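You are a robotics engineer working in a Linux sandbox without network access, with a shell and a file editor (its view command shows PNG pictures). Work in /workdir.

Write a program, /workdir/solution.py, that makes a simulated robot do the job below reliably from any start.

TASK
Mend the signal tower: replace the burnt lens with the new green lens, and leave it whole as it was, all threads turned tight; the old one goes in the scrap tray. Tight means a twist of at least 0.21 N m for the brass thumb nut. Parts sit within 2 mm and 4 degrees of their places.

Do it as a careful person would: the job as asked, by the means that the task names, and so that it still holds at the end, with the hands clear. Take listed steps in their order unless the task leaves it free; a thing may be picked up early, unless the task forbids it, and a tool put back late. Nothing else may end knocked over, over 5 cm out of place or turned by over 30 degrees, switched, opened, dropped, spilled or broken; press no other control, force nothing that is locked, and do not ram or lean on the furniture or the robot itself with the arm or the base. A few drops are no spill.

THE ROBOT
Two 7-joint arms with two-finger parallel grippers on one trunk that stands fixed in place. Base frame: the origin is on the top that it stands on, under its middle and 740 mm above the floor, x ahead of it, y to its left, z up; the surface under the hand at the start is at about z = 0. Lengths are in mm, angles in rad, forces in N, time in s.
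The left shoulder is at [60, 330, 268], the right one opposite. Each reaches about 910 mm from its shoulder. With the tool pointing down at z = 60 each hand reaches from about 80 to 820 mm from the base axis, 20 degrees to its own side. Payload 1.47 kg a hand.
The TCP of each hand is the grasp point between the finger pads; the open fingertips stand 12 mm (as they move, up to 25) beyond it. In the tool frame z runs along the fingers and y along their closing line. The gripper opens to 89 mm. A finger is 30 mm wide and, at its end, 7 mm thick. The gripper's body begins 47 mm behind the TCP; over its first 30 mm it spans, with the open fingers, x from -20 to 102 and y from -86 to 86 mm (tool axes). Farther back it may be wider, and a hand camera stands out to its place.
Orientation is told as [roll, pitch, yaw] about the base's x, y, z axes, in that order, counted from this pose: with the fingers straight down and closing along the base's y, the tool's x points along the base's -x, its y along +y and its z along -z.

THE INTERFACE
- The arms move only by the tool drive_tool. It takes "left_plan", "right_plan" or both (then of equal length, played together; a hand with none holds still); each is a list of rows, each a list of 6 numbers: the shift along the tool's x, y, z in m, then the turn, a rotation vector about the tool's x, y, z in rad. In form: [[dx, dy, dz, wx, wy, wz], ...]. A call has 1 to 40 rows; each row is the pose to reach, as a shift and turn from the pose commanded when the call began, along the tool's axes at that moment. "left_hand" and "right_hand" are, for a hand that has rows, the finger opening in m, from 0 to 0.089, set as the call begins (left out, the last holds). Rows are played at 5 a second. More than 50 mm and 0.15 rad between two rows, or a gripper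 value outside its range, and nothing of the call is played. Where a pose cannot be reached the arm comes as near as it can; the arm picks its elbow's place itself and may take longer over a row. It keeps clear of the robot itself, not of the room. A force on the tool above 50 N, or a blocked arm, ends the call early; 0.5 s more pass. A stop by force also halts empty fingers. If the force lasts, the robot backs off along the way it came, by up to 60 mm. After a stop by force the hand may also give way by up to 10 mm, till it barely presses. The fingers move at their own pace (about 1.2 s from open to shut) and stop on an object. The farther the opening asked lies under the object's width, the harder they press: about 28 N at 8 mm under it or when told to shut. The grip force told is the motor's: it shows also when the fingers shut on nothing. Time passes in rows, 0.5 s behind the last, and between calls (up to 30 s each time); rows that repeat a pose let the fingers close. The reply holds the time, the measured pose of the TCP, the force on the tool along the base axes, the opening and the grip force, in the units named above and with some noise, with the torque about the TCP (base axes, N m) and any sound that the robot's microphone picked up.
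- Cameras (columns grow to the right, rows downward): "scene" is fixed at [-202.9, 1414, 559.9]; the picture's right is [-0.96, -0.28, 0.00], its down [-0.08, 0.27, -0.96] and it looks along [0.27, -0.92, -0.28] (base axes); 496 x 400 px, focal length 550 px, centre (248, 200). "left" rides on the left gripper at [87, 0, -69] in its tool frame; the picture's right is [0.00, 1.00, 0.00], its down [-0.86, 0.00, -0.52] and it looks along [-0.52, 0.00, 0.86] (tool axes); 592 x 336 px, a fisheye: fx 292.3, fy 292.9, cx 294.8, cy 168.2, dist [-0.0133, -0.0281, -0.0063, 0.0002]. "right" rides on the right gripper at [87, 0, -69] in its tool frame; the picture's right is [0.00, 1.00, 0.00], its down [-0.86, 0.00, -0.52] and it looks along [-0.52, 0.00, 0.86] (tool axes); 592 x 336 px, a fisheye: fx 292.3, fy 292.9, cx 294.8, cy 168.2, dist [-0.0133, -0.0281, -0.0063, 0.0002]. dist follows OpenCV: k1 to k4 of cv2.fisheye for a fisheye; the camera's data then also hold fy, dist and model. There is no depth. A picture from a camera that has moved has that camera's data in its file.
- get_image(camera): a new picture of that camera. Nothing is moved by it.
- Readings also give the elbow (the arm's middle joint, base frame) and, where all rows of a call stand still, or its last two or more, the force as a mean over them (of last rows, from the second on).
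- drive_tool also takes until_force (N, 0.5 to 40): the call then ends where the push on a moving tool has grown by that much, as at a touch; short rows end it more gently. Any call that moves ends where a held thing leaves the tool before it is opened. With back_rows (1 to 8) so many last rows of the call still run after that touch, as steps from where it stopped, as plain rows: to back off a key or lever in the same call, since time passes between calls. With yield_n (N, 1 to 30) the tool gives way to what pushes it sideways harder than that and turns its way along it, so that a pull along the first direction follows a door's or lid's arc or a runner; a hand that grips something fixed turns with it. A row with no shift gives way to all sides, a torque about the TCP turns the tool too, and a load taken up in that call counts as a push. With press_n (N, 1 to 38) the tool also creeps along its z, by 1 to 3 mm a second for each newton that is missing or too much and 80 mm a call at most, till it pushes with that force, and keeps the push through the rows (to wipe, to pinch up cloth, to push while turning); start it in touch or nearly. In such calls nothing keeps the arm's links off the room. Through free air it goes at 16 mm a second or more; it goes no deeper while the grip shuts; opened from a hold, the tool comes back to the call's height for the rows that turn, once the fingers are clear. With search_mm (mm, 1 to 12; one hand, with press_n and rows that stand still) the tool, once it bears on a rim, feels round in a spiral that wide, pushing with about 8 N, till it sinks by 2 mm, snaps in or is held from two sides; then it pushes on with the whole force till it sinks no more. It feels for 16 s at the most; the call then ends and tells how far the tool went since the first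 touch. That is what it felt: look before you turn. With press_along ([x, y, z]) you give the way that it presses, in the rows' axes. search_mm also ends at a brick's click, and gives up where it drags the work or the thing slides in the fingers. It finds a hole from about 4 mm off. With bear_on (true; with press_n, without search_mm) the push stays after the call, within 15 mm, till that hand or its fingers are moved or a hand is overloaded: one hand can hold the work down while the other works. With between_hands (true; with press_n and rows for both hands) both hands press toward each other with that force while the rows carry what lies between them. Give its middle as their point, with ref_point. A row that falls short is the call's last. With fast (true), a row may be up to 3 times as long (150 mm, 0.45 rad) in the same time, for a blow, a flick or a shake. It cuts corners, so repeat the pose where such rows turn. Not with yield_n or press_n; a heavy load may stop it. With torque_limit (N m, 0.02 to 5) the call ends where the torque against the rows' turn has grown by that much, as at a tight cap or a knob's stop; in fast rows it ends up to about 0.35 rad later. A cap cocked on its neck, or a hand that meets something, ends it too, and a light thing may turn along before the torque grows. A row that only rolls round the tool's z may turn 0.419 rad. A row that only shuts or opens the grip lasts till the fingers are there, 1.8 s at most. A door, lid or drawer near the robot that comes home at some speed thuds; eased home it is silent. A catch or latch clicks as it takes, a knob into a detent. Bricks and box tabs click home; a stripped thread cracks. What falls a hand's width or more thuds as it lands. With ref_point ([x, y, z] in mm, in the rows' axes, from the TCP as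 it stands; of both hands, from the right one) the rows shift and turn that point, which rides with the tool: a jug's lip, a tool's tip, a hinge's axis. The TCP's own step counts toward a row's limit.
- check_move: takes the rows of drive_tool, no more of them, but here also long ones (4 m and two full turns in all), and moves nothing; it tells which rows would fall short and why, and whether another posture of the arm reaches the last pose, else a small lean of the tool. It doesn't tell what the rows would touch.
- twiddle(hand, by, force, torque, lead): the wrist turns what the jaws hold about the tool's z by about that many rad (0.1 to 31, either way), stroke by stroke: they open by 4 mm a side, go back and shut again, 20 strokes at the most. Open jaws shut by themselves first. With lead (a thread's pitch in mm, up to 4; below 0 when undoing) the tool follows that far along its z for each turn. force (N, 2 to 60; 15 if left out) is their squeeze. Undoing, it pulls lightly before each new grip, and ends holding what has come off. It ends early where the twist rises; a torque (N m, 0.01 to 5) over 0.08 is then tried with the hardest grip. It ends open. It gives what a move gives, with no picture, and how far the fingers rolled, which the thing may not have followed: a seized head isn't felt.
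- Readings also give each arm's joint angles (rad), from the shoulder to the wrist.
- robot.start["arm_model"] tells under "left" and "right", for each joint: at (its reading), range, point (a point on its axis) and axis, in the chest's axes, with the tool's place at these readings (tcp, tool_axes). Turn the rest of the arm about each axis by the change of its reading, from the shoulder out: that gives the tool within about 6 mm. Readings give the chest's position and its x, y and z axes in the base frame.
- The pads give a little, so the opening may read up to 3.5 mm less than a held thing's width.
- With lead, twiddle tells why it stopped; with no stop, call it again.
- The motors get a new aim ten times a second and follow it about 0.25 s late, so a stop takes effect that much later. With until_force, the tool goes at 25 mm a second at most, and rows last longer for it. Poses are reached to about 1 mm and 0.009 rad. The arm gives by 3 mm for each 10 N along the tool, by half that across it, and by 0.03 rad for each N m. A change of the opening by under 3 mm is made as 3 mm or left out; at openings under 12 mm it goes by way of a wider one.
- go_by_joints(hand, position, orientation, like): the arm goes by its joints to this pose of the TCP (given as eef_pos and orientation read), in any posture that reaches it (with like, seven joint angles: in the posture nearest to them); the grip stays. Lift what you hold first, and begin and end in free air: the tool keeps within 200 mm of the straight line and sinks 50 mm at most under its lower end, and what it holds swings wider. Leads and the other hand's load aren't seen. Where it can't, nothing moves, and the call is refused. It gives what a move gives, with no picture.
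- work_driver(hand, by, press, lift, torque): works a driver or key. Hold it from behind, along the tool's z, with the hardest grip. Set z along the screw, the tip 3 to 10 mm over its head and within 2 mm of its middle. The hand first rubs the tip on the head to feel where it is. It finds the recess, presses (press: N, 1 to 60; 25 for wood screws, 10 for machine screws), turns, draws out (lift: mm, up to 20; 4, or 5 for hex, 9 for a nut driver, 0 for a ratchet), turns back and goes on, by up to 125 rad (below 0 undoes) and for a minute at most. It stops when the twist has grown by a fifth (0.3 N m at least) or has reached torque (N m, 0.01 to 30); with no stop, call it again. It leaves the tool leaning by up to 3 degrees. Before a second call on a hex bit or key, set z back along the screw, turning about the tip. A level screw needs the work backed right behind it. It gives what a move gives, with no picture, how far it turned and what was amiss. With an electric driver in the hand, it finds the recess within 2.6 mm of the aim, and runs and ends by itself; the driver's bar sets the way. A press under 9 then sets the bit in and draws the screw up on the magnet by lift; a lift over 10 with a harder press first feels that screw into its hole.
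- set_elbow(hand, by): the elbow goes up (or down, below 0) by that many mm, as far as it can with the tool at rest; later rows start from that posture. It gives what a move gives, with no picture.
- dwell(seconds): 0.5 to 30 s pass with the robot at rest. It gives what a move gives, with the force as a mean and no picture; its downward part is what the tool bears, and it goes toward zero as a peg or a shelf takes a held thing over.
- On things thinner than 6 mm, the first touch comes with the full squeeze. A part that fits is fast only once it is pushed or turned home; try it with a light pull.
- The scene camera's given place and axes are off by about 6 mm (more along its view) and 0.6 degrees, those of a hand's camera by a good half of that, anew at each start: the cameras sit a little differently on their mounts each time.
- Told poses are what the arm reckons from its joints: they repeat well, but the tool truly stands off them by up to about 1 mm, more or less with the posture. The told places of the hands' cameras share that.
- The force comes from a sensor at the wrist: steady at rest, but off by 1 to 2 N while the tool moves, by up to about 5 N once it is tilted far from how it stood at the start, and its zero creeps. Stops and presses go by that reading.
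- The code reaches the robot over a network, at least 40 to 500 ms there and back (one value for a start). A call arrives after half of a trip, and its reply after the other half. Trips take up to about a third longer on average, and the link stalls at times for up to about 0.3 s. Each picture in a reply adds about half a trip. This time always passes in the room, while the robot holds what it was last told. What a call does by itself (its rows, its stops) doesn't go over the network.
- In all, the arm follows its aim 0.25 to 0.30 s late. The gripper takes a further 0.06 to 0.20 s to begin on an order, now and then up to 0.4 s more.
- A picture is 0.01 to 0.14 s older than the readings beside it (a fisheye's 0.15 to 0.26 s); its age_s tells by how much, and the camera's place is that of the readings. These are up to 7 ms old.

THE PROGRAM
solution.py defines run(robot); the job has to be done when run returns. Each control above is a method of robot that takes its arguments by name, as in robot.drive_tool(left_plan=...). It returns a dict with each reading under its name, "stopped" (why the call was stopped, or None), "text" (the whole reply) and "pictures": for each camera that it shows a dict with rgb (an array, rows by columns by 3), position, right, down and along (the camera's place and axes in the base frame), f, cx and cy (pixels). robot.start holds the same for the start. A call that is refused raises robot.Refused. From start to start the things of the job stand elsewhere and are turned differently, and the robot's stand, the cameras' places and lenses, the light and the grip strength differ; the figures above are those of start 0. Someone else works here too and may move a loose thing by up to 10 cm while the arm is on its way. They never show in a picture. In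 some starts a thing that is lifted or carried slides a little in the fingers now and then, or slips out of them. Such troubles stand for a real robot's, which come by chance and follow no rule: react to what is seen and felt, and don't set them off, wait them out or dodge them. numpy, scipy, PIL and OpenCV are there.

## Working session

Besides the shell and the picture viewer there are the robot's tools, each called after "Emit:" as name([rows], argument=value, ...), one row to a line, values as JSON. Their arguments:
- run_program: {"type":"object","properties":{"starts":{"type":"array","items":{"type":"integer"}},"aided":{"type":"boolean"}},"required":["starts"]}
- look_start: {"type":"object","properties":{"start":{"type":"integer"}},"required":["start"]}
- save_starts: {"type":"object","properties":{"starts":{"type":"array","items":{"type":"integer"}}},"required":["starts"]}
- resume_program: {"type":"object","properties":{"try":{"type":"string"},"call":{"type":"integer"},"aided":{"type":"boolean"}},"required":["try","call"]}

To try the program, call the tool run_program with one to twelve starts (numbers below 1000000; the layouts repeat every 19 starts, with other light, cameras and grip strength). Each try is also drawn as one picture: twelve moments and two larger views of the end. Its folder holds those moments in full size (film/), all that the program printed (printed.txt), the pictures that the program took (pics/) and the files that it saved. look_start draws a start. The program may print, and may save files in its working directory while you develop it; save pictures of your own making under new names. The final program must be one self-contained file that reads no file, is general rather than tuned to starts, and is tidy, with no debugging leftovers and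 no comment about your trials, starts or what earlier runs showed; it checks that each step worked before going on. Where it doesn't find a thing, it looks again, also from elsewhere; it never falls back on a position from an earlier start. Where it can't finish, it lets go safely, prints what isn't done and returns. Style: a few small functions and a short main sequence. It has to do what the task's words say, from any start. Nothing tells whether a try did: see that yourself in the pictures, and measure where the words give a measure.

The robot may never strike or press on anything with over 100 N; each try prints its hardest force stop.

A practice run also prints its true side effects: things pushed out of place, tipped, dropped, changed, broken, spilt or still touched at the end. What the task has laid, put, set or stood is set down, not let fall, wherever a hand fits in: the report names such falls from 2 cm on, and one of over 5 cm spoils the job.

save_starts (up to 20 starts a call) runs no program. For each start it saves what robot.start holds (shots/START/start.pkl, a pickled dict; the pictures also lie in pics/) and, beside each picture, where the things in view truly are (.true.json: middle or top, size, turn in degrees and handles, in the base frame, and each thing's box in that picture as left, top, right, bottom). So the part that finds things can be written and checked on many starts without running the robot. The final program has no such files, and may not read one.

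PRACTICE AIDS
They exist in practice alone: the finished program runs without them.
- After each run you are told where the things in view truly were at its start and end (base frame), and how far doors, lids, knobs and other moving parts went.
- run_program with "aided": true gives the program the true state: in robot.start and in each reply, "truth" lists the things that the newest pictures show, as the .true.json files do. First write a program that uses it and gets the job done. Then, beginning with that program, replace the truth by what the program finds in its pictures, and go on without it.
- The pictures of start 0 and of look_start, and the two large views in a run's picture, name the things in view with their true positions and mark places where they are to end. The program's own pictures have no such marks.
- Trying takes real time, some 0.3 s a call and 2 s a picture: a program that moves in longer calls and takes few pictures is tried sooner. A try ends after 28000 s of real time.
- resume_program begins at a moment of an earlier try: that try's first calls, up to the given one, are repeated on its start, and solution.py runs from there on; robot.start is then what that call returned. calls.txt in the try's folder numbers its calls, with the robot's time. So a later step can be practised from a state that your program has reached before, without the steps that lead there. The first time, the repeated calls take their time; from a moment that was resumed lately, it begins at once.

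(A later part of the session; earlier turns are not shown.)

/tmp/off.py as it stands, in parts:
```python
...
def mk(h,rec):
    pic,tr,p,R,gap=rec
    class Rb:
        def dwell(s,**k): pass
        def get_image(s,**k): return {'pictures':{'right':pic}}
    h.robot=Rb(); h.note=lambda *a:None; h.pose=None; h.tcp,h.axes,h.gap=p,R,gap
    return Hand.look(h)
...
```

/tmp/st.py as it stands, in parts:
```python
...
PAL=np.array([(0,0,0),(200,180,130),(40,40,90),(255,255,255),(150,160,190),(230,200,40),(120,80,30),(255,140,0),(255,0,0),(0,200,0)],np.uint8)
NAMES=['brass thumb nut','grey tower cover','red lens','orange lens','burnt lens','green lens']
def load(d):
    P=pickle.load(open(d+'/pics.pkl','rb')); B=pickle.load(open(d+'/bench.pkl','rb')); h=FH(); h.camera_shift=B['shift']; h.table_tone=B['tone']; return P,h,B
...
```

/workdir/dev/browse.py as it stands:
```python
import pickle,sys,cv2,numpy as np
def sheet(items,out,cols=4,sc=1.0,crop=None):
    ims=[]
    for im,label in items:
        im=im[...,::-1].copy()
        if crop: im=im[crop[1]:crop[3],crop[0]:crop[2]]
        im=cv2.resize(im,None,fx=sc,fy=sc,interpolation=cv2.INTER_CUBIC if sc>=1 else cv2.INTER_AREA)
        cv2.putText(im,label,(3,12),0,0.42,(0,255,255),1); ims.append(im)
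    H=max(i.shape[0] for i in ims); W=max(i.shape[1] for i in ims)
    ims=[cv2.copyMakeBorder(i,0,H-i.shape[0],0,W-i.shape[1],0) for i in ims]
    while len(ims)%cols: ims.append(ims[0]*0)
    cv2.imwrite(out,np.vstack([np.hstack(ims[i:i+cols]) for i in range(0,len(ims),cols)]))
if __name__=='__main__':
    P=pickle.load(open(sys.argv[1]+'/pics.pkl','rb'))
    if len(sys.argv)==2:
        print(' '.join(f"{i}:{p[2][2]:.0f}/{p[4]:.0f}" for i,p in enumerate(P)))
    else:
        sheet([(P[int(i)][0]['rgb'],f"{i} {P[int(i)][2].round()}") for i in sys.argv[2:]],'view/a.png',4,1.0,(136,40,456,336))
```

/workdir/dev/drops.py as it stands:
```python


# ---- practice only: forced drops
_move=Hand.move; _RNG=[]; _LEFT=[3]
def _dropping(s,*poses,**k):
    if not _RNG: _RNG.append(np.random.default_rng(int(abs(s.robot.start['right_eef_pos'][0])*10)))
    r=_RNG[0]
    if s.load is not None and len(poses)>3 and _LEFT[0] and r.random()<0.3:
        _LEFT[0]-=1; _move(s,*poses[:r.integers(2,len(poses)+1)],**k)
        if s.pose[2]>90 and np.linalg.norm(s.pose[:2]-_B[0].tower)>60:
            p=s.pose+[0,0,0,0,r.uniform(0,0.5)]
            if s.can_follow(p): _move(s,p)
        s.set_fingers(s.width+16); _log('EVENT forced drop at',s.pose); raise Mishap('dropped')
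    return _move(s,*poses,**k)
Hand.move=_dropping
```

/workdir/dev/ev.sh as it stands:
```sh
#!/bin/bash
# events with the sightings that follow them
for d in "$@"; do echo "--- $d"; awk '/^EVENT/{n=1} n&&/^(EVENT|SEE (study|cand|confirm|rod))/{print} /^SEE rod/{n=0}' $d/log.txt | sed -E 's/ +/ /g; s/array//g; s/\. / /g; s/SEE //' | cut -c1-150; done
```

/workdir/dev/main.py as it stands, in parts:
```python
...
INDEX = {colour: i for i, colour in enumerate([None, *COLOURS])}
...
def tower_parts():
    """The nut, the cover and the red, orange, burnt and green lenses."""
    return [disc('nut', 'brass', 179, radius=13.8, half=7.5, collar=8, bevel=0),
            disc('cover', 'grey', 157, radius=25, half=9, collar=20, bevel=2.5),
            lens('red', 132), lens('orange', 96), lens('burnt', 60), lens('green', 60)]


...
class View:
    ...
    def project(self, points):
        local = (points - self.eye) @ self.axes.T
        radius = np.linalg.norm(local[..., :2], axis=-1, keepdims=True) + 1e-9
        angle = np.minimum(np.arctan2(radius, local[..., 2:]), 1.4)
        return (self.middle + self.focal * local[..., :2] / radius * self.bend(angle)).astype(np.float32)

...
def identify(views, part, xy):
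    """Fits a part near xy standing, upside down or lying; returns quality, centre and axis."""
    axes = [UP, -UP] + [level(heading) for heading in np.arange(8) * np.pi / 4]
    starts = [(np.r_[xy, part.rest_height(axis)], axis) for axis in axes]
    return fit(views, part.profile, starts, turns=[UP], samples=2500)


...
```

```bash
cd /workdir; ls runs | grep 028; dev/ev.sh runs/028_start114 runs/028_start126 runs/028_start131 | cut -c1-170; grep -c . runs/028_*/log.txt; grep -h -E "leant|stops so far" runs/028_*/log.txt; for d in runs/028_*; do echo $d; grep -h "torque" $d/log.txt | tail -4 | cut -c1-250; done | tail -24
```

```text
028_start114
028_start117
028_start121
028_start126
028_start127
028_start129
028_start131
--- runs/028_start114
EVENT confirm orange lens it is not where it was
EVENT pick orange lens it is not where it was
cand orange lens [([330., -27.])]
study orange lens 0.79 [331.12 -28.12 20 ] [0 0 1.] true [[331.0, -28.0, 20.0], 0]
confirm orange lens [331 -27.62 20 ] [0 0 1.] moved 0.5 q 0.82 err [0 0.38 0 ] tilt 0
rod orange lens 0.6 was 0.6 q 0.39 [185.0, 151.0, 96.0]
--- runs/028_start126
EVENT confirm red lens it is not where it was
EVENT pick red lens it is not where it was
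cand red lens [([100., 19.])]
study red lens 0.73 [102 15.75 20 ] [0 0 1.] true [[102.0, 16.0, 20.0], 0]
confirm red lens [102.62 16.25 20 ] [0 0 1.] moved 0.8 q 0.65 err [0.62 0.25 0 ] tilt 0
rod red lens 2.4 was 1.9 q 0.62 [185.0, 200.0, 132.0]
--- runs/028_start131
EVENT pick nut the fingers did not close on it
cand nut [([377., 202.])]
study nut 0.85 [380.12 206.62 7.5 ] [0 0 1.] true [[380.0, 207.0, 8.0], 0]
confirm nut [380.12 206.5 7.5 ] [0 0 1.] moved 0.1 q 0.9 err [ 0.12 -0.5 -0.5 ] tilt 0
EVENT mount nut it slipped out of the fingers
EVENT screw_on nut it slipped out of the fingers
cand nut [([372., 201.])]
study nut 0.85 [373.5 204.88 7.5 ] [0 0 1.] true [[373.0, 206.0, 8.0], 0]
confirm nut [373.38 204.88 7.5 ] [0 0 1.] moved 0.1 q 0.91 err [ 0.38 -1.12 -0.5 ] tilt 0
rod nut -0.2 was -1.2 q 0.93 [185.0, 200.0, 179.0]
runs/028_start114/log.txt:430
runs/028_start117/log.txt:453
runs/028_start121/log.txt:434
runs/028_start126/log.txt:419
runs/028_start127/log.txt:387
runs/028_start129/log.txt:402
runs/028_start131/log.txt:458
     | stopped: the twist at the wrist rose to the torque asked for
#362 twidd by=2.9 force=30 lead=1 torque=0.34 | [135.9  50.5 193.1] [-0.    0.    2.89] F [-0.1, 0.0, 0.5] gap 42.0 q [ 0.5 -0.3  0.8  2.4  0.3  1.   1.4] t 881.4
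#365 twidd by=2.9 force=30 lead=1 torque=0.34 | [135.2  49.9 191.1] [ 0.   -0.    2.85] F [0.0, -0.1, 0.2] gap 41.6 q [ 0.5 -0.3  0.8  2.4  0.3  1.   1.4] t 905.1
#368 twidd by=2.9 force=30 lead=1 torque=0.34 | [136.4  50.3 193.3] [ 0.   -0.    2.88] F [-0.1, -0.1, 0.2] gap 41.6 q [ 0.5 -0.3  0.8  2.4  0.3  1.   1.4] t 921.6
runs/028_start126
#361 twidd by=2.9 force=30 lead=1 torque=0.34 | [185.3 199.9 192. ] [0.   0.   2.75] F [-0.5, -0.3, -0.5] gap 41.5 q [ 1.   0.3  0.4  1.8 -0.1  1.1  1.8] t 898.2
#364 twidd by=2.9 force=30 lead=1 torque=0.34 | [185.9 199.9 191.6] [-0.   -0.   -2.71] F [-0.6, -0.1, -0.8] gap 41.5 q [ 0.9  0.3  0.4  1.8 -0.1  1.1  1. ] t 925.0
#366 twidd by=2.9 force=30 lead=1 torque=0.34 | [185.6 199.8 193.2] [ 0.    0.   -0.74] F [-0.2, -0.3, -0.7] gap 42.3 q [ 0.7  0.4  0.7  1.8 -0.3  1.1 -0.9] t 942.7
     | stopped: the twist at the wrist rose to the torque asked for
runs/028_start127
#325 twidd by=2.9 force=30 lead=1 torque=0.34 | [184.7  99.6 192.6] [ 0.   -0.   -0.61] F [0.1, 0.1, -0.1] gap 41.6 q [ 0.7 -0.   0.6  2.2  0.   1.  -1.3] t 846.8
     | stopped: the twist at the wrist rose to the torque asked for
#327 twidd by=2.9 force=30 lead=1 torque=0.34 | [185.5  99.1 192.3] [-0.  -0.  -0.6] F [0.0, 0.3, 0.0] gap 41.6 q [ 0.7 -0.   0.6  2.2  0.   1.  -1.3] t 860.2
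     | stopped: the twist at the wrist rose to the torque asked for
runs/028_start129
#337 twidd by=2.9 force=30 lead=1 torque=0.34 | [135.2 150.4 193. ] [ 0.   -0.   -0.84] F [-0.3, 0.3, 0.0] gap 41.6 q [ 0.7  0.1  0.7  2.  -0.1  1.  -0.8] t 964.9
     | stopped: the twist at the wrist rose to the torque asked for
#339 twidd by=2.9 force=30 lead=1 torque=0.34 | [134.9 150.8 192.7] [ 0.    0.   -0.85] F [-0.3, 0.4, -0.2] gap 41.6 q [ 0.7  0.1  0.7  2.  -0.1  1.  -0.8] t 980.1
     | stopped: the twist at the wrist rose to the torque asked for
runs/028_start131
#405 twidd by=2.9 force=30 lead=1 torque=0.34 | [185.  199.8 192.9] [ 0.   -0.01 -0.57] F [-1.1, 0.4, 1.0] gap 41.5 q [ 0.7  0.4  0.8  1.8 -0.3  1.1 -1. ] t 994.9
     | stopped: the twist at the wrist rose to the torque asked for
#407 twidd by=2.9 force=30 lead=1 torque=0.34 | [184.4 200.3 191.1] [ 0.    0.   -1.02] F [-1.2, 0.5, 0.8] gap 41.5 q [ 0.7  0.3  0.7  1.8 -0.2  1.1 -0.6] t 1010.3
     | stopped: the twist at the wrist rose to the torque asked for
```

Emit:
look_start(start=123)

```text
start 123: the simulator could not run this start; take another
```

```bash
cd /workdir; grep -B8 -A1 "EVENT pick nut" runs/028_start131/log.txt | cut -c1-200; grep -B6 -A1 "EVENT mount nut" runs/028_start131/log.txt | cut -c1-200; grep "SEE confirm orange" runs/028_start114/log.txt; grep "SEE confirm red" runs/028_start126/log.txt; grep -A3 -E "set_e" runs/028_start126/log.txt | cut -c1-220| head -20; cat dev/main.py dev/trace.py dev/drops.py > solution.py
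```

```text
#265 drive plan=14 | [320.8 159.  100.1] [ 0.01  0.   -0.98] F [-0.7, 0.4, 0.5] gap 67.6 q [ 0.5  0.5  0.6  1.9 -0.4  0.9 -0.8] t 608.1
#266 drive plan=1 hand=0.044 | [320.9 158.9 100.2] [ 0.01  0.   -0.98] F [-1.0, 0.5, 0.3] gap 43.6 q [ 0.5  0.5  0.6  1.9 -0.4  0.9 -0.8] t 609.6
#267 drive plan=1 | [320.1 159.8  87.1] [ 0.01  0.   -0.98] F [-0.7, 0.2, 0.7] gap 43.6 q [ 0.6  0.5  0.6  1.9 -0.4  0.9 -0.8] t 610.5
#269 pic 35
SEE confirm nut [320.96 159.5    7.57] [0. 0. 1.] moved 0.4 q 0.93 err [ 0.96 -0.5  -0.43] tilt 0
#270 drive plan=1 | [321.5 160.   87. ] [-0.    0.01 -0.98] F [-0.7, 0.5, 0.6] gap 43.6 q [ 0.6  0.5  0.6  1.9 -0.4  0.9 -0.8] t 612.9
#271 drive plan=12 until_force=6 | [320.8 159.3  27. ] [ 0.    0.   -0.98] F [-0.8, 0.6, 0.3] gap 43.6 q [ 0.6  0.6  0.5  1.9 -0.5  0.7 -0.8] t 615.9
#272 drive plan=1 hand=0.016 | [320.8 159.2  26.8] [ 0.    0.   -0.98] F [-0.8, 0.4, 0.4] gap 15.6 q [ 0.6  0.6  0.5  1.9 -0.5  0.7 -0.8] t 617.5
EVENT pick nut the fingers did not close on it
#273 drive plan=1 hand=0.066 | [320.8 159.2  26.8] [ 0.    0.   -0.98] F [-0.7, 0.4, 0.3] gap 65.5 q [ 0.6  0.6  0.5  1.9 -0.5  0.7 -0.8] t 619.0
#310 drive plan=12 until_force=6 | [380.4 206.2  26.3] [ 0.   -0.   -0.99] F [-1.1, 0.4, 0.8] gap 43.6 q [ 1.2  0.8 -0.3  1.5  0.2  0.9 -1.3] t 670.6
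#311 drive plan=1 hand=0.016 | [380.4 206.2  26.7] [ 0.   -0.   -0.99] F [-1.1, 0.1, 1.1] gap 28.1 q [ 1.2  0.8 -0.3  1.5  0.2  0.9 -1.3] t 672.2
== screw_on nut
== mount nut
#313 drive plan=18 | [358.5 205.8 100. ] [ 0.   -0.   -1.05] F [-1.1, 0.4, 0.7] gap 15.6 q [ 1.3  0.6 -0.3  1.6  0.2  1.  -1.2] t 673.9
     | stopped in row 5 (right hand): the held thing left the tool; the commanded pose is now the measured one
EVENT mount nut it slipped out of the fingers
EVENT screw_on nut it slipped out of the fingers
SEE confirm orange lens [380.3   54.46  20.1 ] [0. 0. 1.] moved 0.6 q 0.61 err [ 0.3  -0.54  0.1 ] tilt 0
SEE confirm orange lens [331.   -27.62  20.  ] [0. 0. 1.] moved 0.5 q 0.82 err [0.   0.38 0.  ] tilt 0
SEE confirm red lens [199.67  -4.95  20.13] [0. 0. 1.] moved 0.1 q 0.49 err [0.67 0.05 0.13] tilt 0
SEE confirm red lens [102.62  16.25  20.  ] [0. 0. 1.] moved 0.8 q 0.65 err [0.62 0.25 0.  ] tilt 0
#2 set_e by=200 | [391.5   6.3 409.1] [ 0.  0. -0.] F [-0.1, -0.1, -0.3] gap 88.7 q [ 0.7  0.   0.1  1.5  0.   1.6 -2.3] t 3.5
     | right hand out of reach, approached as far as the arm can: row 1
#3 go_by position=[ 300 -150  400] orientation=[ 0.    0.52 -1.2 ] | [ 299.8 -149.6  400. ] [-0.    0.52 -1.21] F [0.5, 0.0, 0.0] gap 88.7 q [ 0.2 -0.6  0.   2.2  0.5  1.7 -1.7] t 5.0
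== survey 
--
#46 set_e by=200 | [290.   40.8 359.8] [-0.01  0.52 -1.2 ] F [-0.2, 0.0, -0.5] gap 88.7 q [-1.7  0.4  2.6  2.1  0.2  1.1 -1.1] t 52.9
     | right hand out of reach, approached as far as the arm can: row 1
#47 go_by position=[290  40 360] orientation=[ 0.    0.52 -1.2 ] | [289.4  39.7 359.8] [ 0.    0.52 -1.2 ] F [0.1, 0.1, -0.1] gap 88.7 q [ 1.  -0.4 -0.2  2.1  0.4  1.1 -1.3] t 56.7
== survey 
--
#241 set_e by=200 | [290.8  40.7 360.1] [ 0.    0.52 -1.19] F [0.0, 0.5, -0.5] gap 64.7 q [ 0.2 -0.4  0.5  2.1  0.7  1.3 -1.5] t 552.2
     | right hand out of reach, approached as far as the arm can: row 1
#242 go_by position=[290  40 360] orientation=[ 0.    0.52 -1.2 ] | [289.9  40.3 359.7] [ 0.    0.52 -1.2 ] F [-0.2, 0.7, -0.1] gap 64.7 q [ 1.  -0.4 -0.1  2.1  0.4  1.2 -1.3] t 553.9
== survey 
```

Emit:
run_program(starts=[95,96,97,103,105,106,107,132], aided=true)

```text
start 95: the program ran to its end; ended at 1685 s after 790 calls; force stops 0; side effects: none; picture: runs/030_start95/film.png
truly, at the start (base frame, mm): green lens middle [60.0, 106.0, 20.0], turned -24.0 degrees; orange lens middle [185.0, 150.0, 96.0], turned -90.0 degrees; red lens middle [185.0, 150.0, 132.0], turned -90.0 degrees; grey tower cover middle [185.0, 150.0, 157.0], turned -90.0 degrees; brass thumb nut middle [185.0, 150.0, 173.0], turned -90.0 degrees; burnt lens middle [185.0, 150.0, 60.0], turned -90.0 degrees; scrap tray top [274.0, -138.0, 4.0], turned -106.0 degrees; leaflet middle [425.0, 445.0, 133.0], turned -89.0 degrees
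truly, at the end (base frame, mm): green lens middle [185.0, 150.0, 60.0], turned -7.0 degrees; orange lens middle [185.0, 150.0, 96.0], turned -78.0 degrees; red lens middle [185.0, 150.0, 132.0], turned -158.0 degrees; grey tower cover middle [184.0, 149.0, 157.0], turned -134.0 degrees; brass thumb nut middle [185.0, 150.0, 173.0], turned 36.0 degrees; burnt lens middle [273.0, -138.0, 24.0], turned 135.0 degrees; scrap tray top [274.0, -138.0, 4.0], turned -106.0 degrees; leaflet middle [425.0, 445.0, 133.0], turned -89.0 degrees; scrap tray middle [274.0, -138.0, 18.0], turned -106.0 degrees
The nut: dropped; trying again.
The nut: stopped in row 20 (right hand): the arm was blocked (forearm on something outside); the commanded pose is now the measured one; trying again.
The nut: stopped in row 3 (right hand): the arm was blocked (forearm on something outside); the commanded pose is now the measured one; trying again.
The nut: dropped; trying again.
The nut: the fingers did not close on it; trying again.
The nut: dropped; trying again.
The nut: the fingers did not close on it; trying again.
The nut: the fingers did not close on it; trying again.
The tower is mended.

start 96: the program ran to its end; ended at 1745 s after 1027 calls; force stops 0; side effects: none; picture: runs/030_start96/film.png
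truly, at the start (base frame, mm): green lens middle [150.0, -129.0, 20.0], turned -4.0 degrees; orange lens middle [185.0, 150.0, 96.0], turned -90.0 degrees; red lens middle [185.0, 150.0, 132.0], turned -90.0 degrees; grey tower cover middle [185.0, 150.0, 157.0], turned -90.0 degrees; brass thumb nut middle [185.0, 150.0, 173.0], turned -90.0 degrees; burnt lens middle [185.0, 150.0, 60.0], turned -90.0 degrees; scrap tray top [290.0, -143.0, 4.0], turned -99.0 degrees; leaflet middle [411.0, 466.0, 133.0], turned -88.0 degrees
truly, at the end (base frame, mm): green lens middle [150.0, -129.0, 20.0], turned -4.0 degrees; orange lens middle [381.0, 70.0, 20.0], turned -78.0 degrees; red lens middle [336.0, 145.0, 20.0], turned -101.0 degrees; grey tower cover middle [290.0, 56.0, 9.0], turned 62.0 degrees; brass thumb nut middle [198.0, 10.0, 8.0], turned 58.0 degrees; burnt lens middle [408.0, -306.0, 25.0], turned -180.0 degrees; scrap tray top [290.0, -143.0, 4.0], turned -99.0 degrees; leaflet middle [411.0, 466.0, 133.0], turned -88.0 degrees; scrap tray middle [290.0, -143.0, 18.0], turned -99.0 degrees
The cover: dropped; trying again.
The burnt lens: dropped; trying again.
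The burnt lens: it is not where it was; trying again.
The burnt lens: it is not where it was; trying again.
The burnt lens: it is not where it was; trying again.
The burnt lens: it is not where it was; trying again.
The burnt lens: it is not where it was; trying again.
The burnt lens: it is not where it was; trying again.
The burnt lens: it is not where it was; trying again.
The burnt lens: it is not where it was; trying again.
The burnt lens: it is not where it was; trying again.
The burnt lens: it is not where it was; trying again.
The burnt lens: it is not where it was; trying again.
The burnt lens: it is not where it was; trying again.
Stopped, as the burnt lens could not be moved. Not done: scrap the burnt lens; fit the green lens; fit the orange lens; fit the red lens; fit the cover; fit and tighten the nut

start 97: the program ran to its end; ended at 1009 s after 686 calls; force stops 0; side effects: none; picture: runs/030_start97/film.png
truly, at the start (base frame, mm): green lens middle [297.0, 184.0, 20.0], turned 64.0 degrees; orange lens middle [185.0, 200.0, 96.0], turned -90.0 degrees; red lens middle [185.0, 200.0, 132.0], turned -90.0 degrees; grey tower cover middle [185.0, 200.0, 157.0], turned -90.0 degrees; brass thumb nut middle [185.0, 200.0, 173.0], turned -90.0 degrees; burnt lens middle [185.0, 200.0, 60.0], turned -90.0 degrees; scrap tray top [169.0, -38.0, 4.0], turned -80.0 degrees; scrap tray middle [169.0, -38.0, 18.0], turned -80.0 degrees; leaflet middle [351.0, 520.0, 133.0], turned -73.0 degrees
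truly, at the end (base frame, mm): green lens middle [297.0, 184.0, 20.0], turned 64.0 degrees; orange lens middle [185.0, 200.0, 96.0], turned -90.0 degrees; red lens middle [185.0, 200.0, 132.0], turned -90.0 degrees; grey tower cover middle [185.0, 200.0, 157.0], turned -90.0 degrees; brass thumb nut middle [338.0, 286.0, 9.0], turned 37.0 degrees; burnt lens middle [185.0, 200.0, 60.0], turned -90.0 degrees; scrap tray top [169.0, -38.0, 4.0], turned -80.0 degrees; leaflet middle [351.0, 520.0, 133.0], turned -73.0 degrees; scrap tray middle [169.0, -38.0, 18.0], turned -80.0 degrees
The nut: dropped; trying again.
The nut: the arm cannot reach it; trying again.
The nut: the arm cannot reach it; trying again.
The nut: the arm cannot reach it; trying again.
The nut: the arm cannot reach it; trying again.
The nut: the arm cannot reach it; trying again.
The nut: the arm cannot reach it; trying again.
The nut: the arm cannot reach it; trying again.
The nut: the arm cannot reach it; trying again.
The nut: the arm cannot reach it; trying again.
The nut: the arm cannot reach it; trying again.
The nut: the arm cannot reach it; trying again.
The nut: the arm cannot reach it; trying again.
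The nut: the arm cannot reach it; trying again.
Stopped, as the nut could not be moved. Not done: set the nut aside; set the cover aside; set the red lens aside; set the orange lens aside; scrap the burnt lens; fit the green lens; fit the orange lens; fit the red lens; fit the cover; fit and tighten the nut

start 103: the program ran to its end; ended at 1574 s after 754 calls; force stops 0; side effects: none; picture: runs/030_start103/film.png
truly, at the start (base frame, mm): green lens middle [131.0, 72.0, 20.0], turned 105.0 degrees; orange lens middle [185.0, 200.0, 96.0], turned -90.0 degrees; red lens middle [185.0, 200.0, 132.0], turned -90.0 degrees; grey tower cover middle [185.0, 200.0, 157.0], turned -90.0 degrees; brass thumb nut middle [185.0, 200.0, 173.0], turned -90.0 degrees; burnt lens middle [185.0, 200.0, 60.0], turned -90.0 degrees; scrap tray top [152.0, -109.0, 4.0], turned -150.0 degrees; leaflet middle [361.0, 550.0, 133.0], turned -105.0 degrees
truly, at the end (base frame, mm): green lens middle [185.0, 200.0, 60.0], turned 82.0 degrees; orange lens middle [185.0, 200.0, 96.0], turned -132.0 degrees; red lens middle [185.0, 200.0, 132.0], turned -173.0 degrees; grey tower cover middle [185.0, 199.0, 157.0], turned -84.0 degrees; brass thumb nut middle [185.0, 200.0, 173.0], turned -11.0 degrees; burnt lens middle [150.0, -110.0, 24.0], turned -79.0 degrees; scrap tray top [152.0, -109.0, 4.0], turned -150.0 degrees; leaflet middle [361.0, 550.0, 133.0], turned -105.0 degrees; scrap tray middle [152.0, -109.0, 18.0], turned -150.0 degrees
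The red lens: dropped; trying again.
The burnt lens: the arm cannot reach it; trying again.
The orange lens: dropped; trying again.
The red lens: it slipped out of the fingers; trying again.
The red lens: dropped; trying again.
The red lens: stopped in row 13 (right hand): the arm was blocked (forearm on something outside); the commanded pose is now the measured one; trying again.
The tower is mended.

start 105: the program ran to its end; ended at 1322 s after 672 calls; force stops 0; side effects: none; picture: runs/030_start105/film.png
truly, at the start (base frame, mm): green lens middle [206.0, 24.0, 20.0], turned 42.0 degrees; orange lens middle [135.0, 150.0, 96.0], turned -90.0 degrees; red lens middle [135.0, 150.0, 132.0], turned -90.0 degrees; grey tower cover middle [135.0, 150.0, 157.0], turned -90.0 degrees; brass thumb nut middle [135.0, 150.0, 173.0], turned -90.0 degrees; burnt lens middle [135.0, 150.0, 60.0], turned -90.0 degrees; scrap tray top [43.0, -145.0, 4.0], turned -10.0 degrees; leaflet middle [315.0, 488.0, 133.0], turned -76.0 degrees
truly, at the end (base frame, mm): green lens middle [135.0, 150.0, 60.0], turned 71.0 degrees; orange lens middle [135.0, 150.0, 96.0], turned -20.0 degrees; red lens middle [135.0, 150.0, 132.0], turned -100.0 degrees; grey tower cover middle [135.0, 150.0, 157.0], turned -69.0 degrees; brass thumb nut middle [135.0, 150.0, 173.0], turned 6.0 degrees; burnt lens middle [45.0, -147.0, 24.0], turned 18.0 degrees; scrap tray top [43.0, -145.0, 4.0], turned -10.0 degrees; leaflet middle [315.0, 488.0, 133.0], turned -76.0 degrees; scrap tray middle [43.0, -145.0, 18.0], turned -10.0 degrees
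The nut: dropped; trying again.
The nut: it slipped out of the fingers; trying again.
The orange lens: it slipped out of the fingers; trying again.
The orange lens: stopped in row 10 (right hand): the arm was blocked (forearm on something outside); the commanded pose is now the measured one; trying again.
The orange lens: the arm fell short; trying again.
The tower is mended.

start 106: the program ran to its end; ended at 1001 s after 552 calls; force stops 0; side effects: st burnt was dropped, not set down; picture: runs/030_start106/film.png
truly, at the start (base frame, mm): green lens middle [327.0, 186.0, 20.0], turned 175.0 degrees; orange lens middle [185.0, 200.0, 96.0], turned -90.0 degrees; red lens middle [185.0, 200.0, 132.0], turned -90.0 degrees; grey tower cover middle [185.0, 200.0, 157.0], turned -90.0 degrees; brass thumb nut middle [185.0, 200.0, 173.0], turned -90.0 degrees; burnt lens middle [185.0, 200.0, 60.0], turned -90.0 degrees; scrap tray top [216.0, -72.0, 4.0], turned -52.0 degrees; leaflet middle [327.0, 576.0, 133.0], turned -105.0 degrees; scrap tray middle [216.0, -72.0, 18.0], turned -52.0 degrees
truly, at the end (base frame, mm): green lens middle [327.0, 186.0, 20.0], turned 175.0 degrees; orange lens middle [395.0, 25.0, 20.0], turned -90.0 degrees; red lens middle [304.0, 10.0, 20.0], turned -33.0 degrees; grey tower cover middle [379.0, 115.0, 9.0], turned 144.0 degrees; brass thumb nut middle [290.0, 99.0, 8.0], turned -167.0 degrees; burnt lens middle [269.0, 192.0, 25.0], turned -80.0 degrees; scrap tray top [216.0, -72.0, 4.0], turned -52.0 degrees; leaflet middle [327.0, 576.0, 133.0], turned -105.0 degrees; scrap tray middle [216.0, -72.0, 18.0], turned -52.0 degrees
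The cover: it slipped out of the fingers; trying again.
The cover: it slipped out of the fingers; trying again.
The cover: it keeps moving; trying again.
The cover: dropped; trying again.
The cover: dropped; trying again.
The burnt lens: dropped; trying again.
Stopped, as the burnt lens was not found. Not done: scrap the burnt lens; fit the green lens; fit the orange lens; fit the red lens; fit the cover; fit and tighten the nut

start 107: the program ran to its end; ended at 1710 s after 1079 calls; force stops 0; side effects: none; picture: runs/030_start107/film.png
truly, at the start (base frame, mm): green lens middle [118.0, 66.0, 20.0], turned -110.0 degrees; orange lens middle [185.0, 200.0, 96.0], turned -90.0 degrees; red lens middle [185.0, 200.0, 132.0], turned -90.0 degrees; grey tower cover middle [185.0, 200.0, 157.0], turned -90.0 degrees; brass thumb nut middle [185.0, 200.0, 173.0], turned -90.0 degrees; burnt lens middle [185.0, 200.0, 60.0], turned -90.0 degrees; scrap tray top [136.0, -160.0, 4.0], turned 81.0 degrees; leaflet middle [409.0, 429.0, 133.0], turned -86.0 degrees
truly, at the end (base frame, mm): green lens middle [185.0, 200.0, 60.0], turned -144.0 degrees; orange lens middle [185.0, 199.0, 96.0], turned -94.0 degrees; red lens middle [185.0, 200.0, 132.0], turned -90.0 degrees; grey tower cover middle [242.0, 185.0, 13.0], turned -33.0 degrees; brass thumb nut middle [245.0, 70.0, 8.0], turned -115.0 degrees; burnt lens middle [134.0, -161.0, 24.0], turned -39.0 degrees; scrap tray top [136.0, -160.0, 4.0], turned 81.0 degrees; leaflet middle [409.0, 429.0, 133.0], turned -86.0 degrees
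The nut: it slipped out of the fingers; trying again.
The cover: dropped; trying again.
The cover: the arm cannot reach it; trying again.
The cover: the arm cannot reach it; trying again.
The cover: the arm cannot reach it; trying again.
The cover: the arm cannot reach it; trying again.
The cover: the arm cannot reach it; trying again.
The cover: the arm cannot reach it; trying again.
Stopped, as the cover was not found. Not done: fit the cover; fit and tighten the nut

start 132: the program ran to its end; ended at 1119 s after 412 calls; force stops 0; side effects: none; picture: runs/030_start132/film.png
truly, at the start (base frame, mm): green lens middle [3.0, 150.0, 20.0], turned -91.0 degrees; orange lens middle [185.0, 200.0, 96.0], turned -90.0 degrees; red lens middle [185.0, 200.0, 132.0], turned -90.0 degrees; grey tower cover middle [185.0, 200.0, 157.0], turned -90.0 degrees; brass thumb nut middle [185.0, 200.0, 173.0], turned -90.0 degrees; burnt lens middle [185.0, 200.0, 60.0], turned -90.0 degrees; scrap tray top [132.0, -49.0, 4.0], turned -96.0 degrees; leaflet middle [339.0, 535.0, 133.0], turned -84.0 degrees
truly, at the end (base frame, mm): green lens middle [185.0, 200.0, 60.0], turned -100.0 degrees; orange lens middle [185.0, 201.0, 96.0], turned -90.0 degrees; red lens middle [184.0, 200.0, 132.0], turned -90.0 degrees; grey tower cover middle [184.0, 200.0, 157.0], turned -90.0 degrees; brass thumb nut middle [185.0, 200.0, 173.0], turned 60.0 degrees; burnt lens middle [131.0, -48.0, 24.0], turned -68.0 degrees; scrap tray top [132.0, -49.0, 4.0], turned -96.0 degrees; leaflet middle [339.0, 535.0, 133.0], turned -84.0 degrees; scrap tray middle [132.0, -49.0, 18.0], turned -96.0 degrees
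The nut: dropped; trying again.
The tower is mended.
```

```bash
cd /workdir; for s in 95 103 105; do echo "--- $s"; grep -B7 -A0 "forearm on something outside); the commanded" runs/030_start$s/log.txt | grep -vE "pic|EVENT|CHECK" | cut -c1-190; done; grep -h leant runs/030_*/log.txt
```

```text
--- 95
#164 drive plan=12 until_force=6 | [502.3  66.8  29.4] [-0.    0.8  -3.14] F [-0.2, 2.4, 0.4] gap 43.7 q [ 1.8  1.  -1.   2.2  0.2 -0.   1.1] t 384.0
#165 drive plan=1 hand=0.016 | [502.1  66.9  29.3] [ 0.    0.8  -3.14] F [-0.4, 2.0, 0.5] gap 27.1 q [ 1.8  1.  -1.   2.2  0.2 -0.   1.1] t 385.3
== set_aside nut
#167 drive plan=21 | [392.1  40.5 100.6] [ 0.   0.8 -1.4] F [-0.8, 0.0, -0.7] gap 27.1 q [ 0.9  0.7 -0.6  2.  -1.6 -1.1  0.7] t 389.8
     | the right forearm leant on something, up to 49 N
     | hardest press of base, trunk or arm so far: 36 N
     | stops so far: 1
     | stopped in row 20 (right hand): the arm was blocked (forearm on something outside); the commanded pose is now the measured one
== set_aside nut
#169 drive plan=5 | [387.9  38.6 101.6] [-0.    0.8  -1.38] F [-1.2, 0.0, -0.4] gap 27.1 q [ 0.9  0.7 -0.6  2.  -1.7 -1.1  0.7] t 391.0
     | the right forearm leant on something, up to 54 N
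     | hardest press of base, trunk or arm so far: 53 N
     | stops so far: 2
     | stopped in row 3 (right hand): the arm was blocked (forearm on something outside); the commanded pose is now the measured one
--- 103
SEE confirm red lens [394.78  40.98  21.15] [0. 0. 1.] moved 0.7 q 0.73 err [-1.22 -0.02  1.15] tilt 0
#621 drive plan=15 | [394.6  30.  100. ] [-0.    0.65 -1.4 ] F [0.2, -0.1, -0.4] gap 66.7 q [ 0.8  0.6 -0.5  2.  -1.9 -0.9  0.9] t 1150.6
     | the right forearm leant on something, up to 41 N
     | hardest press of base, trunk or arm so far: 39 N
     | stops so far: 1
     | stopped in row 13 (right hand): the arm was blocked (forearm on something outside); the commanded pose is now the measured one
--- 105
SEE confirm orange lens [261.51 -93.79  25.  ] [ 1.   -0.08  0.  ] moved 2.7 q 0.55 err [0.51 0.21 1.  ] tilt 90
#432 drive plan=10 | [256.1 -93.6 103.1] [-0.   -0.48  3.07] F [0.3, 1.0, -0.5] gap 66.7 q [ 1.6  1.  -1.3  2.1 -2.1 -1.5  2.9] t 762.4
     | the right forearm leant on something, up to 41 N
     | hardest press of base, trunk or arm so far: 40 N
     | stops so far: 1
     | stopped in row 10 (right hand): the arm was blocked (forearm on something outside); the commanded pose is now the measured one
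     | the right forearm leant on something, up to 41 N
     | the right forearm leant on something, up to 8 N
     | the right forearm leant on something, up to 8 N
     | the right forearm leant on something, up to 41 N
     | the right forearm leant on something, up to 49 N
     | the right forearm leant on something, up to 54 N
```

```bash
cd /workdir; dev/ev.sh runs/030_start96 | sed -n 8,26p;  dev/ev.sh runs/030_start97 | head -8; dev/ev.sh runs/030_start106; dev/ev.sh runs/030_start107 | head -24
```

```text
rod red lens 0.0 was 99 q 0.61 [185.0, 150.0, 132.0]
EVENT forced drop at [270.38 -69.45 100 -0.41 0.95]
EVENT scrap burnt lens dropped
cand burnt lens [([214., -31.])]
study burnt lens 0.34 [216.38 -25.88 25 ] [-0.42 0.91 0 ] true [[217.0, -25.0, 25.0], 90]
cand burnt lens [([216., -28.])]
study burnt lens 0.34 [216.62 -25.75 25 ] [-0.41 0.91 0 ] true [[217.0, -25.0, 25.0], 90]
cand burnt lens [([218., -34.])]
study burnt lens 0.31 [216.5 -26 25 ] [-0.41 0.91 0 ] true [[217.0, -25.0, 25.0], 90]
cand burnt lens [([190., -1.])]
study burnt lens 0.36 [215 -26 25.] [-0.41 0.91 0 ] true [[217.0, -25.0, 25.0], 90]
confirm burnt lens [215.75 -25.25 25 ] [-0.43 0.9 0 ] moved 1.1 q 0.19 err [-1.25 -0.25 0 ] tilt 90
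confirm burnt lens [ 407.71 -304.86 25 ] [-0 1 0.] moved 1.7 q 0.24 err [-0.29 1.14 0 ] tilt 90
EVENT confirm burnt lens it is not where it was
EVENT pick burnt lens it is not where it was
cand burnt lens [([381., 66.]), ([ 406., -307.])]
study burnt lens 0.03 [381 68.38 20 ] [0 0 1.] true [[408.0, -306.0, 25.0], 90]
study burnt lens 0.45 [ 408 -307 25.] [0.01 1 0 ] true [[408.0, -306.0, 25.0], 90]
cand burnt lens [([ 406., -308.])]
--- runs/030_start97
EVENT forced drop at [211.92 165.37 242.5 -0.76 0 ]
EVENT set_aside nut dropped
cand nut [([344., 288.])]
study nut 0.67 [339.12 284.25 7.5 ] [-0 -0 -1.] true [[338.0, 286.0, 9.0], 173]
EVENT pick nut the arm cannot reach it
cand nut [([344., 288.])]
study nut 0.69 [339.12 283.5 7.5 ] [-0 -0 -1.] true [[338.0, 286.0, 9.0], 173]
--- runs/030_start106
EVENT set_aside cover it slipped out of the fingers
cand cover [([226., 129.])]
study cover 0.46 [229.5 127.25 9 ] [0 0 1.] true [[229.0, 127.0, 12.0], 12]
confirm cover [228.88 126 9 ] [0 0 1.] moved 1.4 q 0.86 err [-0.12 -1 -3 ] tilt 12
EVENT set_aside cover it slipped out of the fingers
cand cover [([264., 105.]), ([194., 151.])]
study cover 0.73 [266.5 100.12 9 ] [ 0 0 -1.] true [[265.0, 102.0, 19.0], 153]
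confirm cover [247.75 96.88 9 ] [0 0 1.] moved 19.0 q 0.36 err [-17.25 -5.12 -10 ] tilt 153
confirm cover [270.5 102.88 9 ] [ 0 0 -1.] moved 23.5 q 0.88 err [ 5.5 0.88 -10 ] tilt 153
confirm cover [273.12 102.75 9 ] [0 0 1.] moved 2.6 q 0.76 err [ 8.12 0.75 -10 ] tilt 153
confirm cover [405.98 32.94 25.03] [ 0.39 -0.92 0 ] moved 8.8 q 0.7 err [-0.02 -4.06 16.03] tilt 180
confirm cover [413.48 21.19 25.03] [ 0.94 -0.35 0 ] moved 13.9 q 0.31 err [ 7.48 -15.81 16.03] tilt 180
confirm cover [408.98 34.69 25.03] [ 0.89 -0.45 0 ] moved 14.2 q 0.48 err [ 2.98 -2.31 16.03] tilt 180
confirm cover [409.98 45.57 25.03] [0.49 0.87 0 ] moved 10.9 q 0.7 err [ 3.98 8.57 16.03] tilt 180
EVENT pick cover it keeps moving
cand cover [([404., 40.]), ([196., 151.]), ([ 64., -290.])]
study cover 0.88 [405.62 37.38 9 ] [ 0 0 -1.] true [[406.0, 37.0, 9.0], 180]
confirm cover [406.12 36.88 9 ] [-0 -0 -1.] moved 0.7 q 0.65 err [ 0.12 -0.12 0 ] tilt 180
confirm cover [410.02 10.15 25.06] [0.4 0.92 0 ] moved 0.2 q 0.7 err [0.02 0.15 0.06] tilt 90
confirm cover [409.52 8.65 25.06] [0.41 0.91 0 ] moved 1.6 q 0.29 err [-0.48 -1.35 0.06] tilt 90
confirm cover [410.01 11.43 9.08] [0 0 1.] moved 1.3 q 0.96 err [ 0.01 -0.57 0.08] tilt 0
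confirm cover [410.14 11.56 9.08] [0 0 1.] moved 0.2 q 0.9 err [ 0.14 -0.44 0.08] tilt 0
EVENT forced drop at [342.69 19.98 100 -1.21 0.48]
EVENT set_aside cover dropped
cand cover [([333., 46.]), ([196., 152.]), ([208., 243.])]
study cover 0.87 [336.25 45.88 9 ] [0 0 1.] true [[336.0, 46.0, 9.0], 0]
confirm cover [336.12 45.38 9 ] [0 0 1.] moved 0.5 q 0.89 err [ 0.12 -0.62 0 ] tilt 0
EVENT forced drop at [307.37 26.62 100 -1.65 0.23]
EVENT set_aside cover dropped
cand cover [([302., 42.]), ([208., 243.]), ([197., 151.])]
study cover 0.89 [305.88 40.12 9 ] [0 0 1.] true [[306.0, 40.0, 9.0], 0]
confirm cover [306 39.38 9 ] [0 0 1.] moved 0.8 q 0.85 err [ 0 -0.62 0 ] tilt 0
confirm cover [378.64 114.85 9.12] [0 0 1.] moved 1.6 q 0.88 err [-0.36 -0.15 0.12] tilt 0
rod red lens 0.2 was 99 q 0.64 [185.0, 200.0, 132.0]
EVENT forced drop at [203.34 90.82 153.44 -0.53 0.71]
EVENT scrap burnt lens dropped
cand burnt lens [([268., 194.])]
study burnt lens 0.25 [269.25 192.38 25 ] [-0.99 -0.14 0 ] true [[269.0, 192.0, 25.0], 90]
cand burnt lens [([269., 193.])]
study burnt lens 0.15 [264.25 190.62 25 ] [0.97 0.24 0 ] true [[269.0, 192.0, 25.0], 90]
cand burnt lens [([266., 194.])]
study burnt lens 0.18 [264.75 191.25 25 ] [0.98 0.21 0 ] true [[269.0, 192.0, 25.0], 90]
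cand burnt lens [([266., 190.])]
study burnt lens 0.17 [263.88 190.75 25 ] [0.98 0.21 0 ] true [[269.0, 192.0, 25.0], 90]
EVENT locate burnt lens the burnt lens was not found
--- runs/030_start107
EVENT set_aside nut it slipped out of the fingers
cand nut [([242., 87.])]
study nut 0.87 [241.88 85.88 7.5 ] [0 0 1.] true [[242.0, 86.0, 8.0], 0]
confirm nut [241.5 86 7.5] [0 0 1.] moved 0.4 q 0.92 err [-0.5 0 -0.5] tilt 0
confirm nut [244.25 68.96 7.58] [0 0 1.] moved 0.8 q 0.9 err [-0.75 -1.04 -0.42] tilt 0
rod cover 0.0 was 99 q 0.83 [185.0, 200.0, 157.0]
EVENT forced drop at [238.55 159.72 242.69 -1.1 0.43]
EVENT mount cover dropped
cand cover [([242., 186.]), ([ -3., -43.]), ([202., 148.])]
study cover 0.01 [240.5 185.12 9 ] [0 0 1.] true [[242.0, 185.0, 13.0], 15]
study cover 0.0 None None true [[242.0, 185.0, 13.0], 15]
study cover 0.4 [203.88 157.25 25 ] [-0.23 0.97 0 ] true [[242.0, 185.0, 13.0], 15]
cand cover [([242., 185.]), ([208., 241.])]
study cover -0.38 [242.88 177.88 25 ] [-0.56 -0.83 0 ] true [[242.0, 185.0, 13.0], 15]
study cover 0.59 [204.88 248 25 ] [0.04 1 0 ] true [[242.0, 185.0, 13.0], 15]
EVENT pick cover the arm cannot reach it
cand cover [([241., 185.]), ([201., 147.])]
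study cover -0.02 [239.88 185.62 9 ] [0 0 1.] true [[242.0, 185.0, 13.0], 15]
study cover 0.31 [198.75 154.88 25 ] [-0.14 0.99 0 ] true [[242.0, 185.0, 13.0], 15]
cand cover [([241., 186.])]
study cover -0.32 [245.5 183.62 25 ] [-0.46 -0.89 0 ] true [[242.0, 185.0, 13.0], 15]
cand cover [([244., 185.]), ([ 472., -444.]), ([216., 244.])]
study cover -0.45 [242.62 173.12 25 ] [-0.83 -0.56 0 ] true [[242.0, 185.0, 13.0], 15]
```

```bash
cd /workdir; grep -n -B1 -E "SEE (study|confirm) burnt|EVENT confirm burnt" runs/030_start96/log.txt | grep pic | head -8 | tr '\n' ' ';  grep -n -B1 -E "SEE (study|confirm) burnt" runs/030_start106/log.txt | grep pic | tr '\n' ' '; grep -n -B1 -E "SEE study cover" runs/030_start107/log.txt | grep pic | head -3| tr '\n' ' '; dev/ev.sh runs/030_start95 | cut -c1-130; cat > /tmp/cr.py <<'EOF'
import sys; sys.path.insert(0,'/tmp')
from st import *
it=[]
for a in sys.argv[1:]:
    d,pi,ii=a.split(':'); P,h,B=load('runs/'+d); part=tower_parts()[int(pi)]
    for i in map(int,ii.split(',')):
        r=P[i]; t=next(P[j][1][NAMES[int(pi)]] for j in range(i,-1,-1) if NAMES[int(pi)] in P[j][1])
        v=mk(h,r); c=np.array(t['centre']); u=v.project(c).astype(int); k=int((part.radius+25)*300/np.linalg.norm(c-v.eye)); sl=np.s_[max(0,u[1]-k):u[1]+k,max(0,u[0]-k):u[0]+k]
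        m=v.match.copy(); m[0]=0.001; m[INDEX['hole']]=0
        it+=[(cv2.resize((255*(r[0]['rgb'][sl]/255)**.7).astype(np.uint8),(300,300),interpolation=cv2.INTER_CUBIC),f"{d}:{i} tilt{t['tilt']} {c}"),(cv2.resize(PAL[m.argmax(0)][sl],(300,300),interpolation=cv2.INTER_NEAREST),'')]
        print(d,i,identify([v],part,c[:2]))
sheet(it,'view/a.png',4,1)
EOF
```

```text
264-#266 pic 37 273-#279 pic 40 282-#292 pic 43 292-#306 pic 46 298-#312 pic 47 310-#323 pic 48 316-#329 pic 49 340-#359 pic 55 488-#510 pic 75 497-#523 pic 78 506-#536 pic 81 516-#550 pic 84 340-#336 pic 46 387-#385 pic 48 396-#398 pic 51 --- runs/030_start95
EVENT forced drop at [212.58 143.08 242.5 -0.59 -0 ]
EVENT set_aside nut dropped
rod nut None was -0.8 q -0.98 [509.0, 66.0, 8.0]
EVENT set_aside nut stopped in row 20 (right hand): the arm was blocked (forearm on something outside); the commanded pose is now 
EVENT set_aside nut stopped in row 3 (right hand): the arm was blocked (forearm on something outside); the commanded pose is now t
EVENT forced drop at [382.34 38.29 100 -1.62 0.91]
EVENT set_aside nut dropped
cand nut [([347., 81.])]
study nut 0.85 [348.62 83.25 7.5 ] [-0 -0 -1.] true [[349.0, 83.0, 8.0], 180]
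confirm nut [348.25 83 7.5 ] [ 0 0 -1.] moved 0.5 q 0.76 err [-0.75 0 -0.5 ] tilt 180
EVENT pick nut the fingers did not close on it
cand nut [([406., 124.]), ([157., 172.])]
study nut 0.86 [404.75 123.5 7.5 ] [-0 -0 -1.] true [[405.0, 123.0, 8.0], 180]
confirm nut [405.75 122.62 7.5 ] [ 0 0 -1.] moved 1.3 q 0.77 err [ 0.75 -0.38 -0.5 ] tilt 180
confirm nut [360.69 39.85 13.83] [-0.47 0.88 0 ] moved 4.0 q 0.7 err [-0.31 -0.15 -0.17] tilt 90
confirm nut [360.69 40.85 13.83] [-0.48 0.88 0 ] moved 1.0 q 0.83 err [-0.31 0.85 -0.17] tilt 90
confirm nut [365.15 39.99 7.61] [0 0 1.] moved 0.2 q 0.93 err [-0.85 -0.01 -0.39] tilt 0
confirm nut [365.4 40.62 7.61] [0 0 1.] moved 0.7 q 0.91 err [-0.6 0.62 -0.39] tilt 0
EVENT forced drop at [329.31 99.83 100 0.27 0.45]
EVENT set_aside nut dropped
cand nut [([268., 108.])]
study nut 0.22 [272.5 108.5 13.8] [-0.49 -0.87 0 ] true [[269.0, 108.0, 8.0], 180]
cand nut [([269., 108.])]
study nut 0.27 [272.5 109 13.8] [-0.64 -0.77 0 ] true [[269.0, 108.0, 8.0], 180]
cand nut [([269., 108.])]
study nut 0.27 [273.25 106.25 13.8 ] [-0.66 0.75 0 ] true [[269.0, 108.0, 8.0], 180]
cand nut [([264., 110.])]
study nut 0.29 [270.5 106 13.8] [0.42 0.91 0 ] true [[269.0, 108.0, 8.0], 180]
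confirm nut [267.75 107 13.8 ] [0.56 0.83 0 ] moved 2.9 q 0.76 err [-1.25 -1 5.8 ] tilt 180
EVENT pick nut the fingers did not close on it
cand nut [([268., 107.])]
study nut 0.26 [270.5 105.25 13.8 ] [0.5 0.87 0 ] true [[268.0, 107.0, 8.0], 180]
cand nut [([268., 107.])]
study nut 0.31 [270.12 104.88 13.8 ] [0.49 0.87 0 ] true [[268.0, 107.0, 8.0], 180]
cand nut [([270., 109.])]
study nut 0.35 [272 104.88 13.8 ] [-0.55 0.84 0 ] true [[268.0, 107.0, 8.0], 180]
cand nut [([263., 110.])]
study nut 0.27 [269.38 105 13.8 ] [0.47 0.88 0 ] true [[268.0, 107.0, 8.0], 180]
confirm nut [267.88 105.12 13.8 ] [-0.01 1 0 ] moved 4.1 q 0.87 err [-0.12 -1.88 5.8 ] tilt 180
confirm nut [409.01 23.86 13.84] [0.22 0.98 0 ] moved 1.0 q 0.89 err [-0.99 -3.14 5.84] tilt 180
confirm nut [411.38 38.36 13.84] [0.95 0.32 0 ] moved 14.7 q 0.48 err [ 1.38 11.36 5.84] tilt 180
confirm nut [407.13 30.36 13.84] [0.27 0.96 0 ] moved 9.1 q 0.74 err [-2.87 3.36 5.84] tilt 180
confirm nut [411.13 32.36 13.84] [0.08 1 0 ] moved 4.5 q 0.35 err [1.13 5.36 5.84] tilt 180
EVENT pick nut the fingers did not close on it
cand nut [([407., 22.])]
study nut 0.85 [409 24.88 7.5 ] [-0 -0 -1.] true [[410.0, 25.0, 8.0], 180]
confirm nut [409 24.88 7.5 ] [-0 -0 -1.] moved 0.0 q 0.8 err [-1 -0.12 -0.5 ] tilt 180
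confirm nut [364.26 40.25 13.81] [-0.32 0.95 0 ] moved 1.0 q 0.67 err [ 0.26 -0.75 -0.19] tilt 90
confirm nut [363.76 41.75 13.81] [-0.38 0.92 0 ] moved 1.6 q 0.83 err [-0.24 0.75 -0.19] tilt 90
confirm nut [364.77 40.63 8.51] [0 0 1.] moved 1.3 q 0.97 err [-1.23 -0.37 0.51] tilt 0
confirm nut [365.27 41.51 8.51] [0 0 1.] moved 1.0 q 0.85 err [-0.73 0.51 0.51] tilt 0
confirm nut [319.77 115.45 7.57] [0 0 1.] moved 0.9 q 0.88 err [-0.23 0.45 -0.43] tilt 0
rod cover 0.0 was 99 q 0.84 [185.0, 150.0, 157.0]
```

```bash
cd /workdir; grep -B4 -m1 "SEE study nut 0.22" runs/030_start95/log.txt | cut -c1-100;  n=$(grep -B1 -m1 "SEE study nut 0.22" runs/030_start95/log.txt | head -1 | awk '{print $3}'); python3 /tmp/cr.py 030_start96:4:47,49 030_start106:4:74,75 030_start107:1:45,46 030_start95:0:$((n-1)),$n
```

```text
     | hardest press of base, trunk or arm so far: 53 N
#320 drive plan=13 | [268.1 109.2 130. ] [0.   0.   3.08] F [-0.5, 0.2, 1.0] gap 65.5 q [ 1.4  0.2 -
     | hardest press of base, trunk or arm so far: 53 N
#322 pic 48
SEE study nut 0.22 [272.5 108.5  13.8] [-0.49 -0.87  0.  ] true [[269.0, 108.0, 8.0], 180]
030_start96 47 (np.float32(0.18661943), array([216., -25.,  25.]), array([-0.45,  0.89,  0.  ]))
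030_start96 49 (np.float32(0.0032689534), array([ 408.  , -303.12,   25.  ]), array([-0.01,  1.  ,  0.  ]))
030_start106 74 (np.float32(0.34849203), array([268.88, 192.25,  25.  ]), array([-0.99, -0.17,  0.  ]))
030_start106 75 (np.float32(-0.023759412), array([265., 191.,  25.]), array([0.98, 0.18, 0.  ]))
030_start107 45 (np.float32(0.09063876), array([275.5, 145. ,  25. ]), array([0.06, 1.  , 0.  ]))
030_start107 46 (np.float32(0.83995605), array([241.25, 184.62,   9.  ]), array([0., 0., 1.]))
030_start95 47 (np.float32(-0.5425369), array([280.12, 103.5 ,  13.8 ]), array([-0.46, -0.89,  0.  ]))
030_start95 48 (np.float32(0.8274709), array([267.88, 108.25,   7.5 ]), array([ 0.,  0., -1.]))
```

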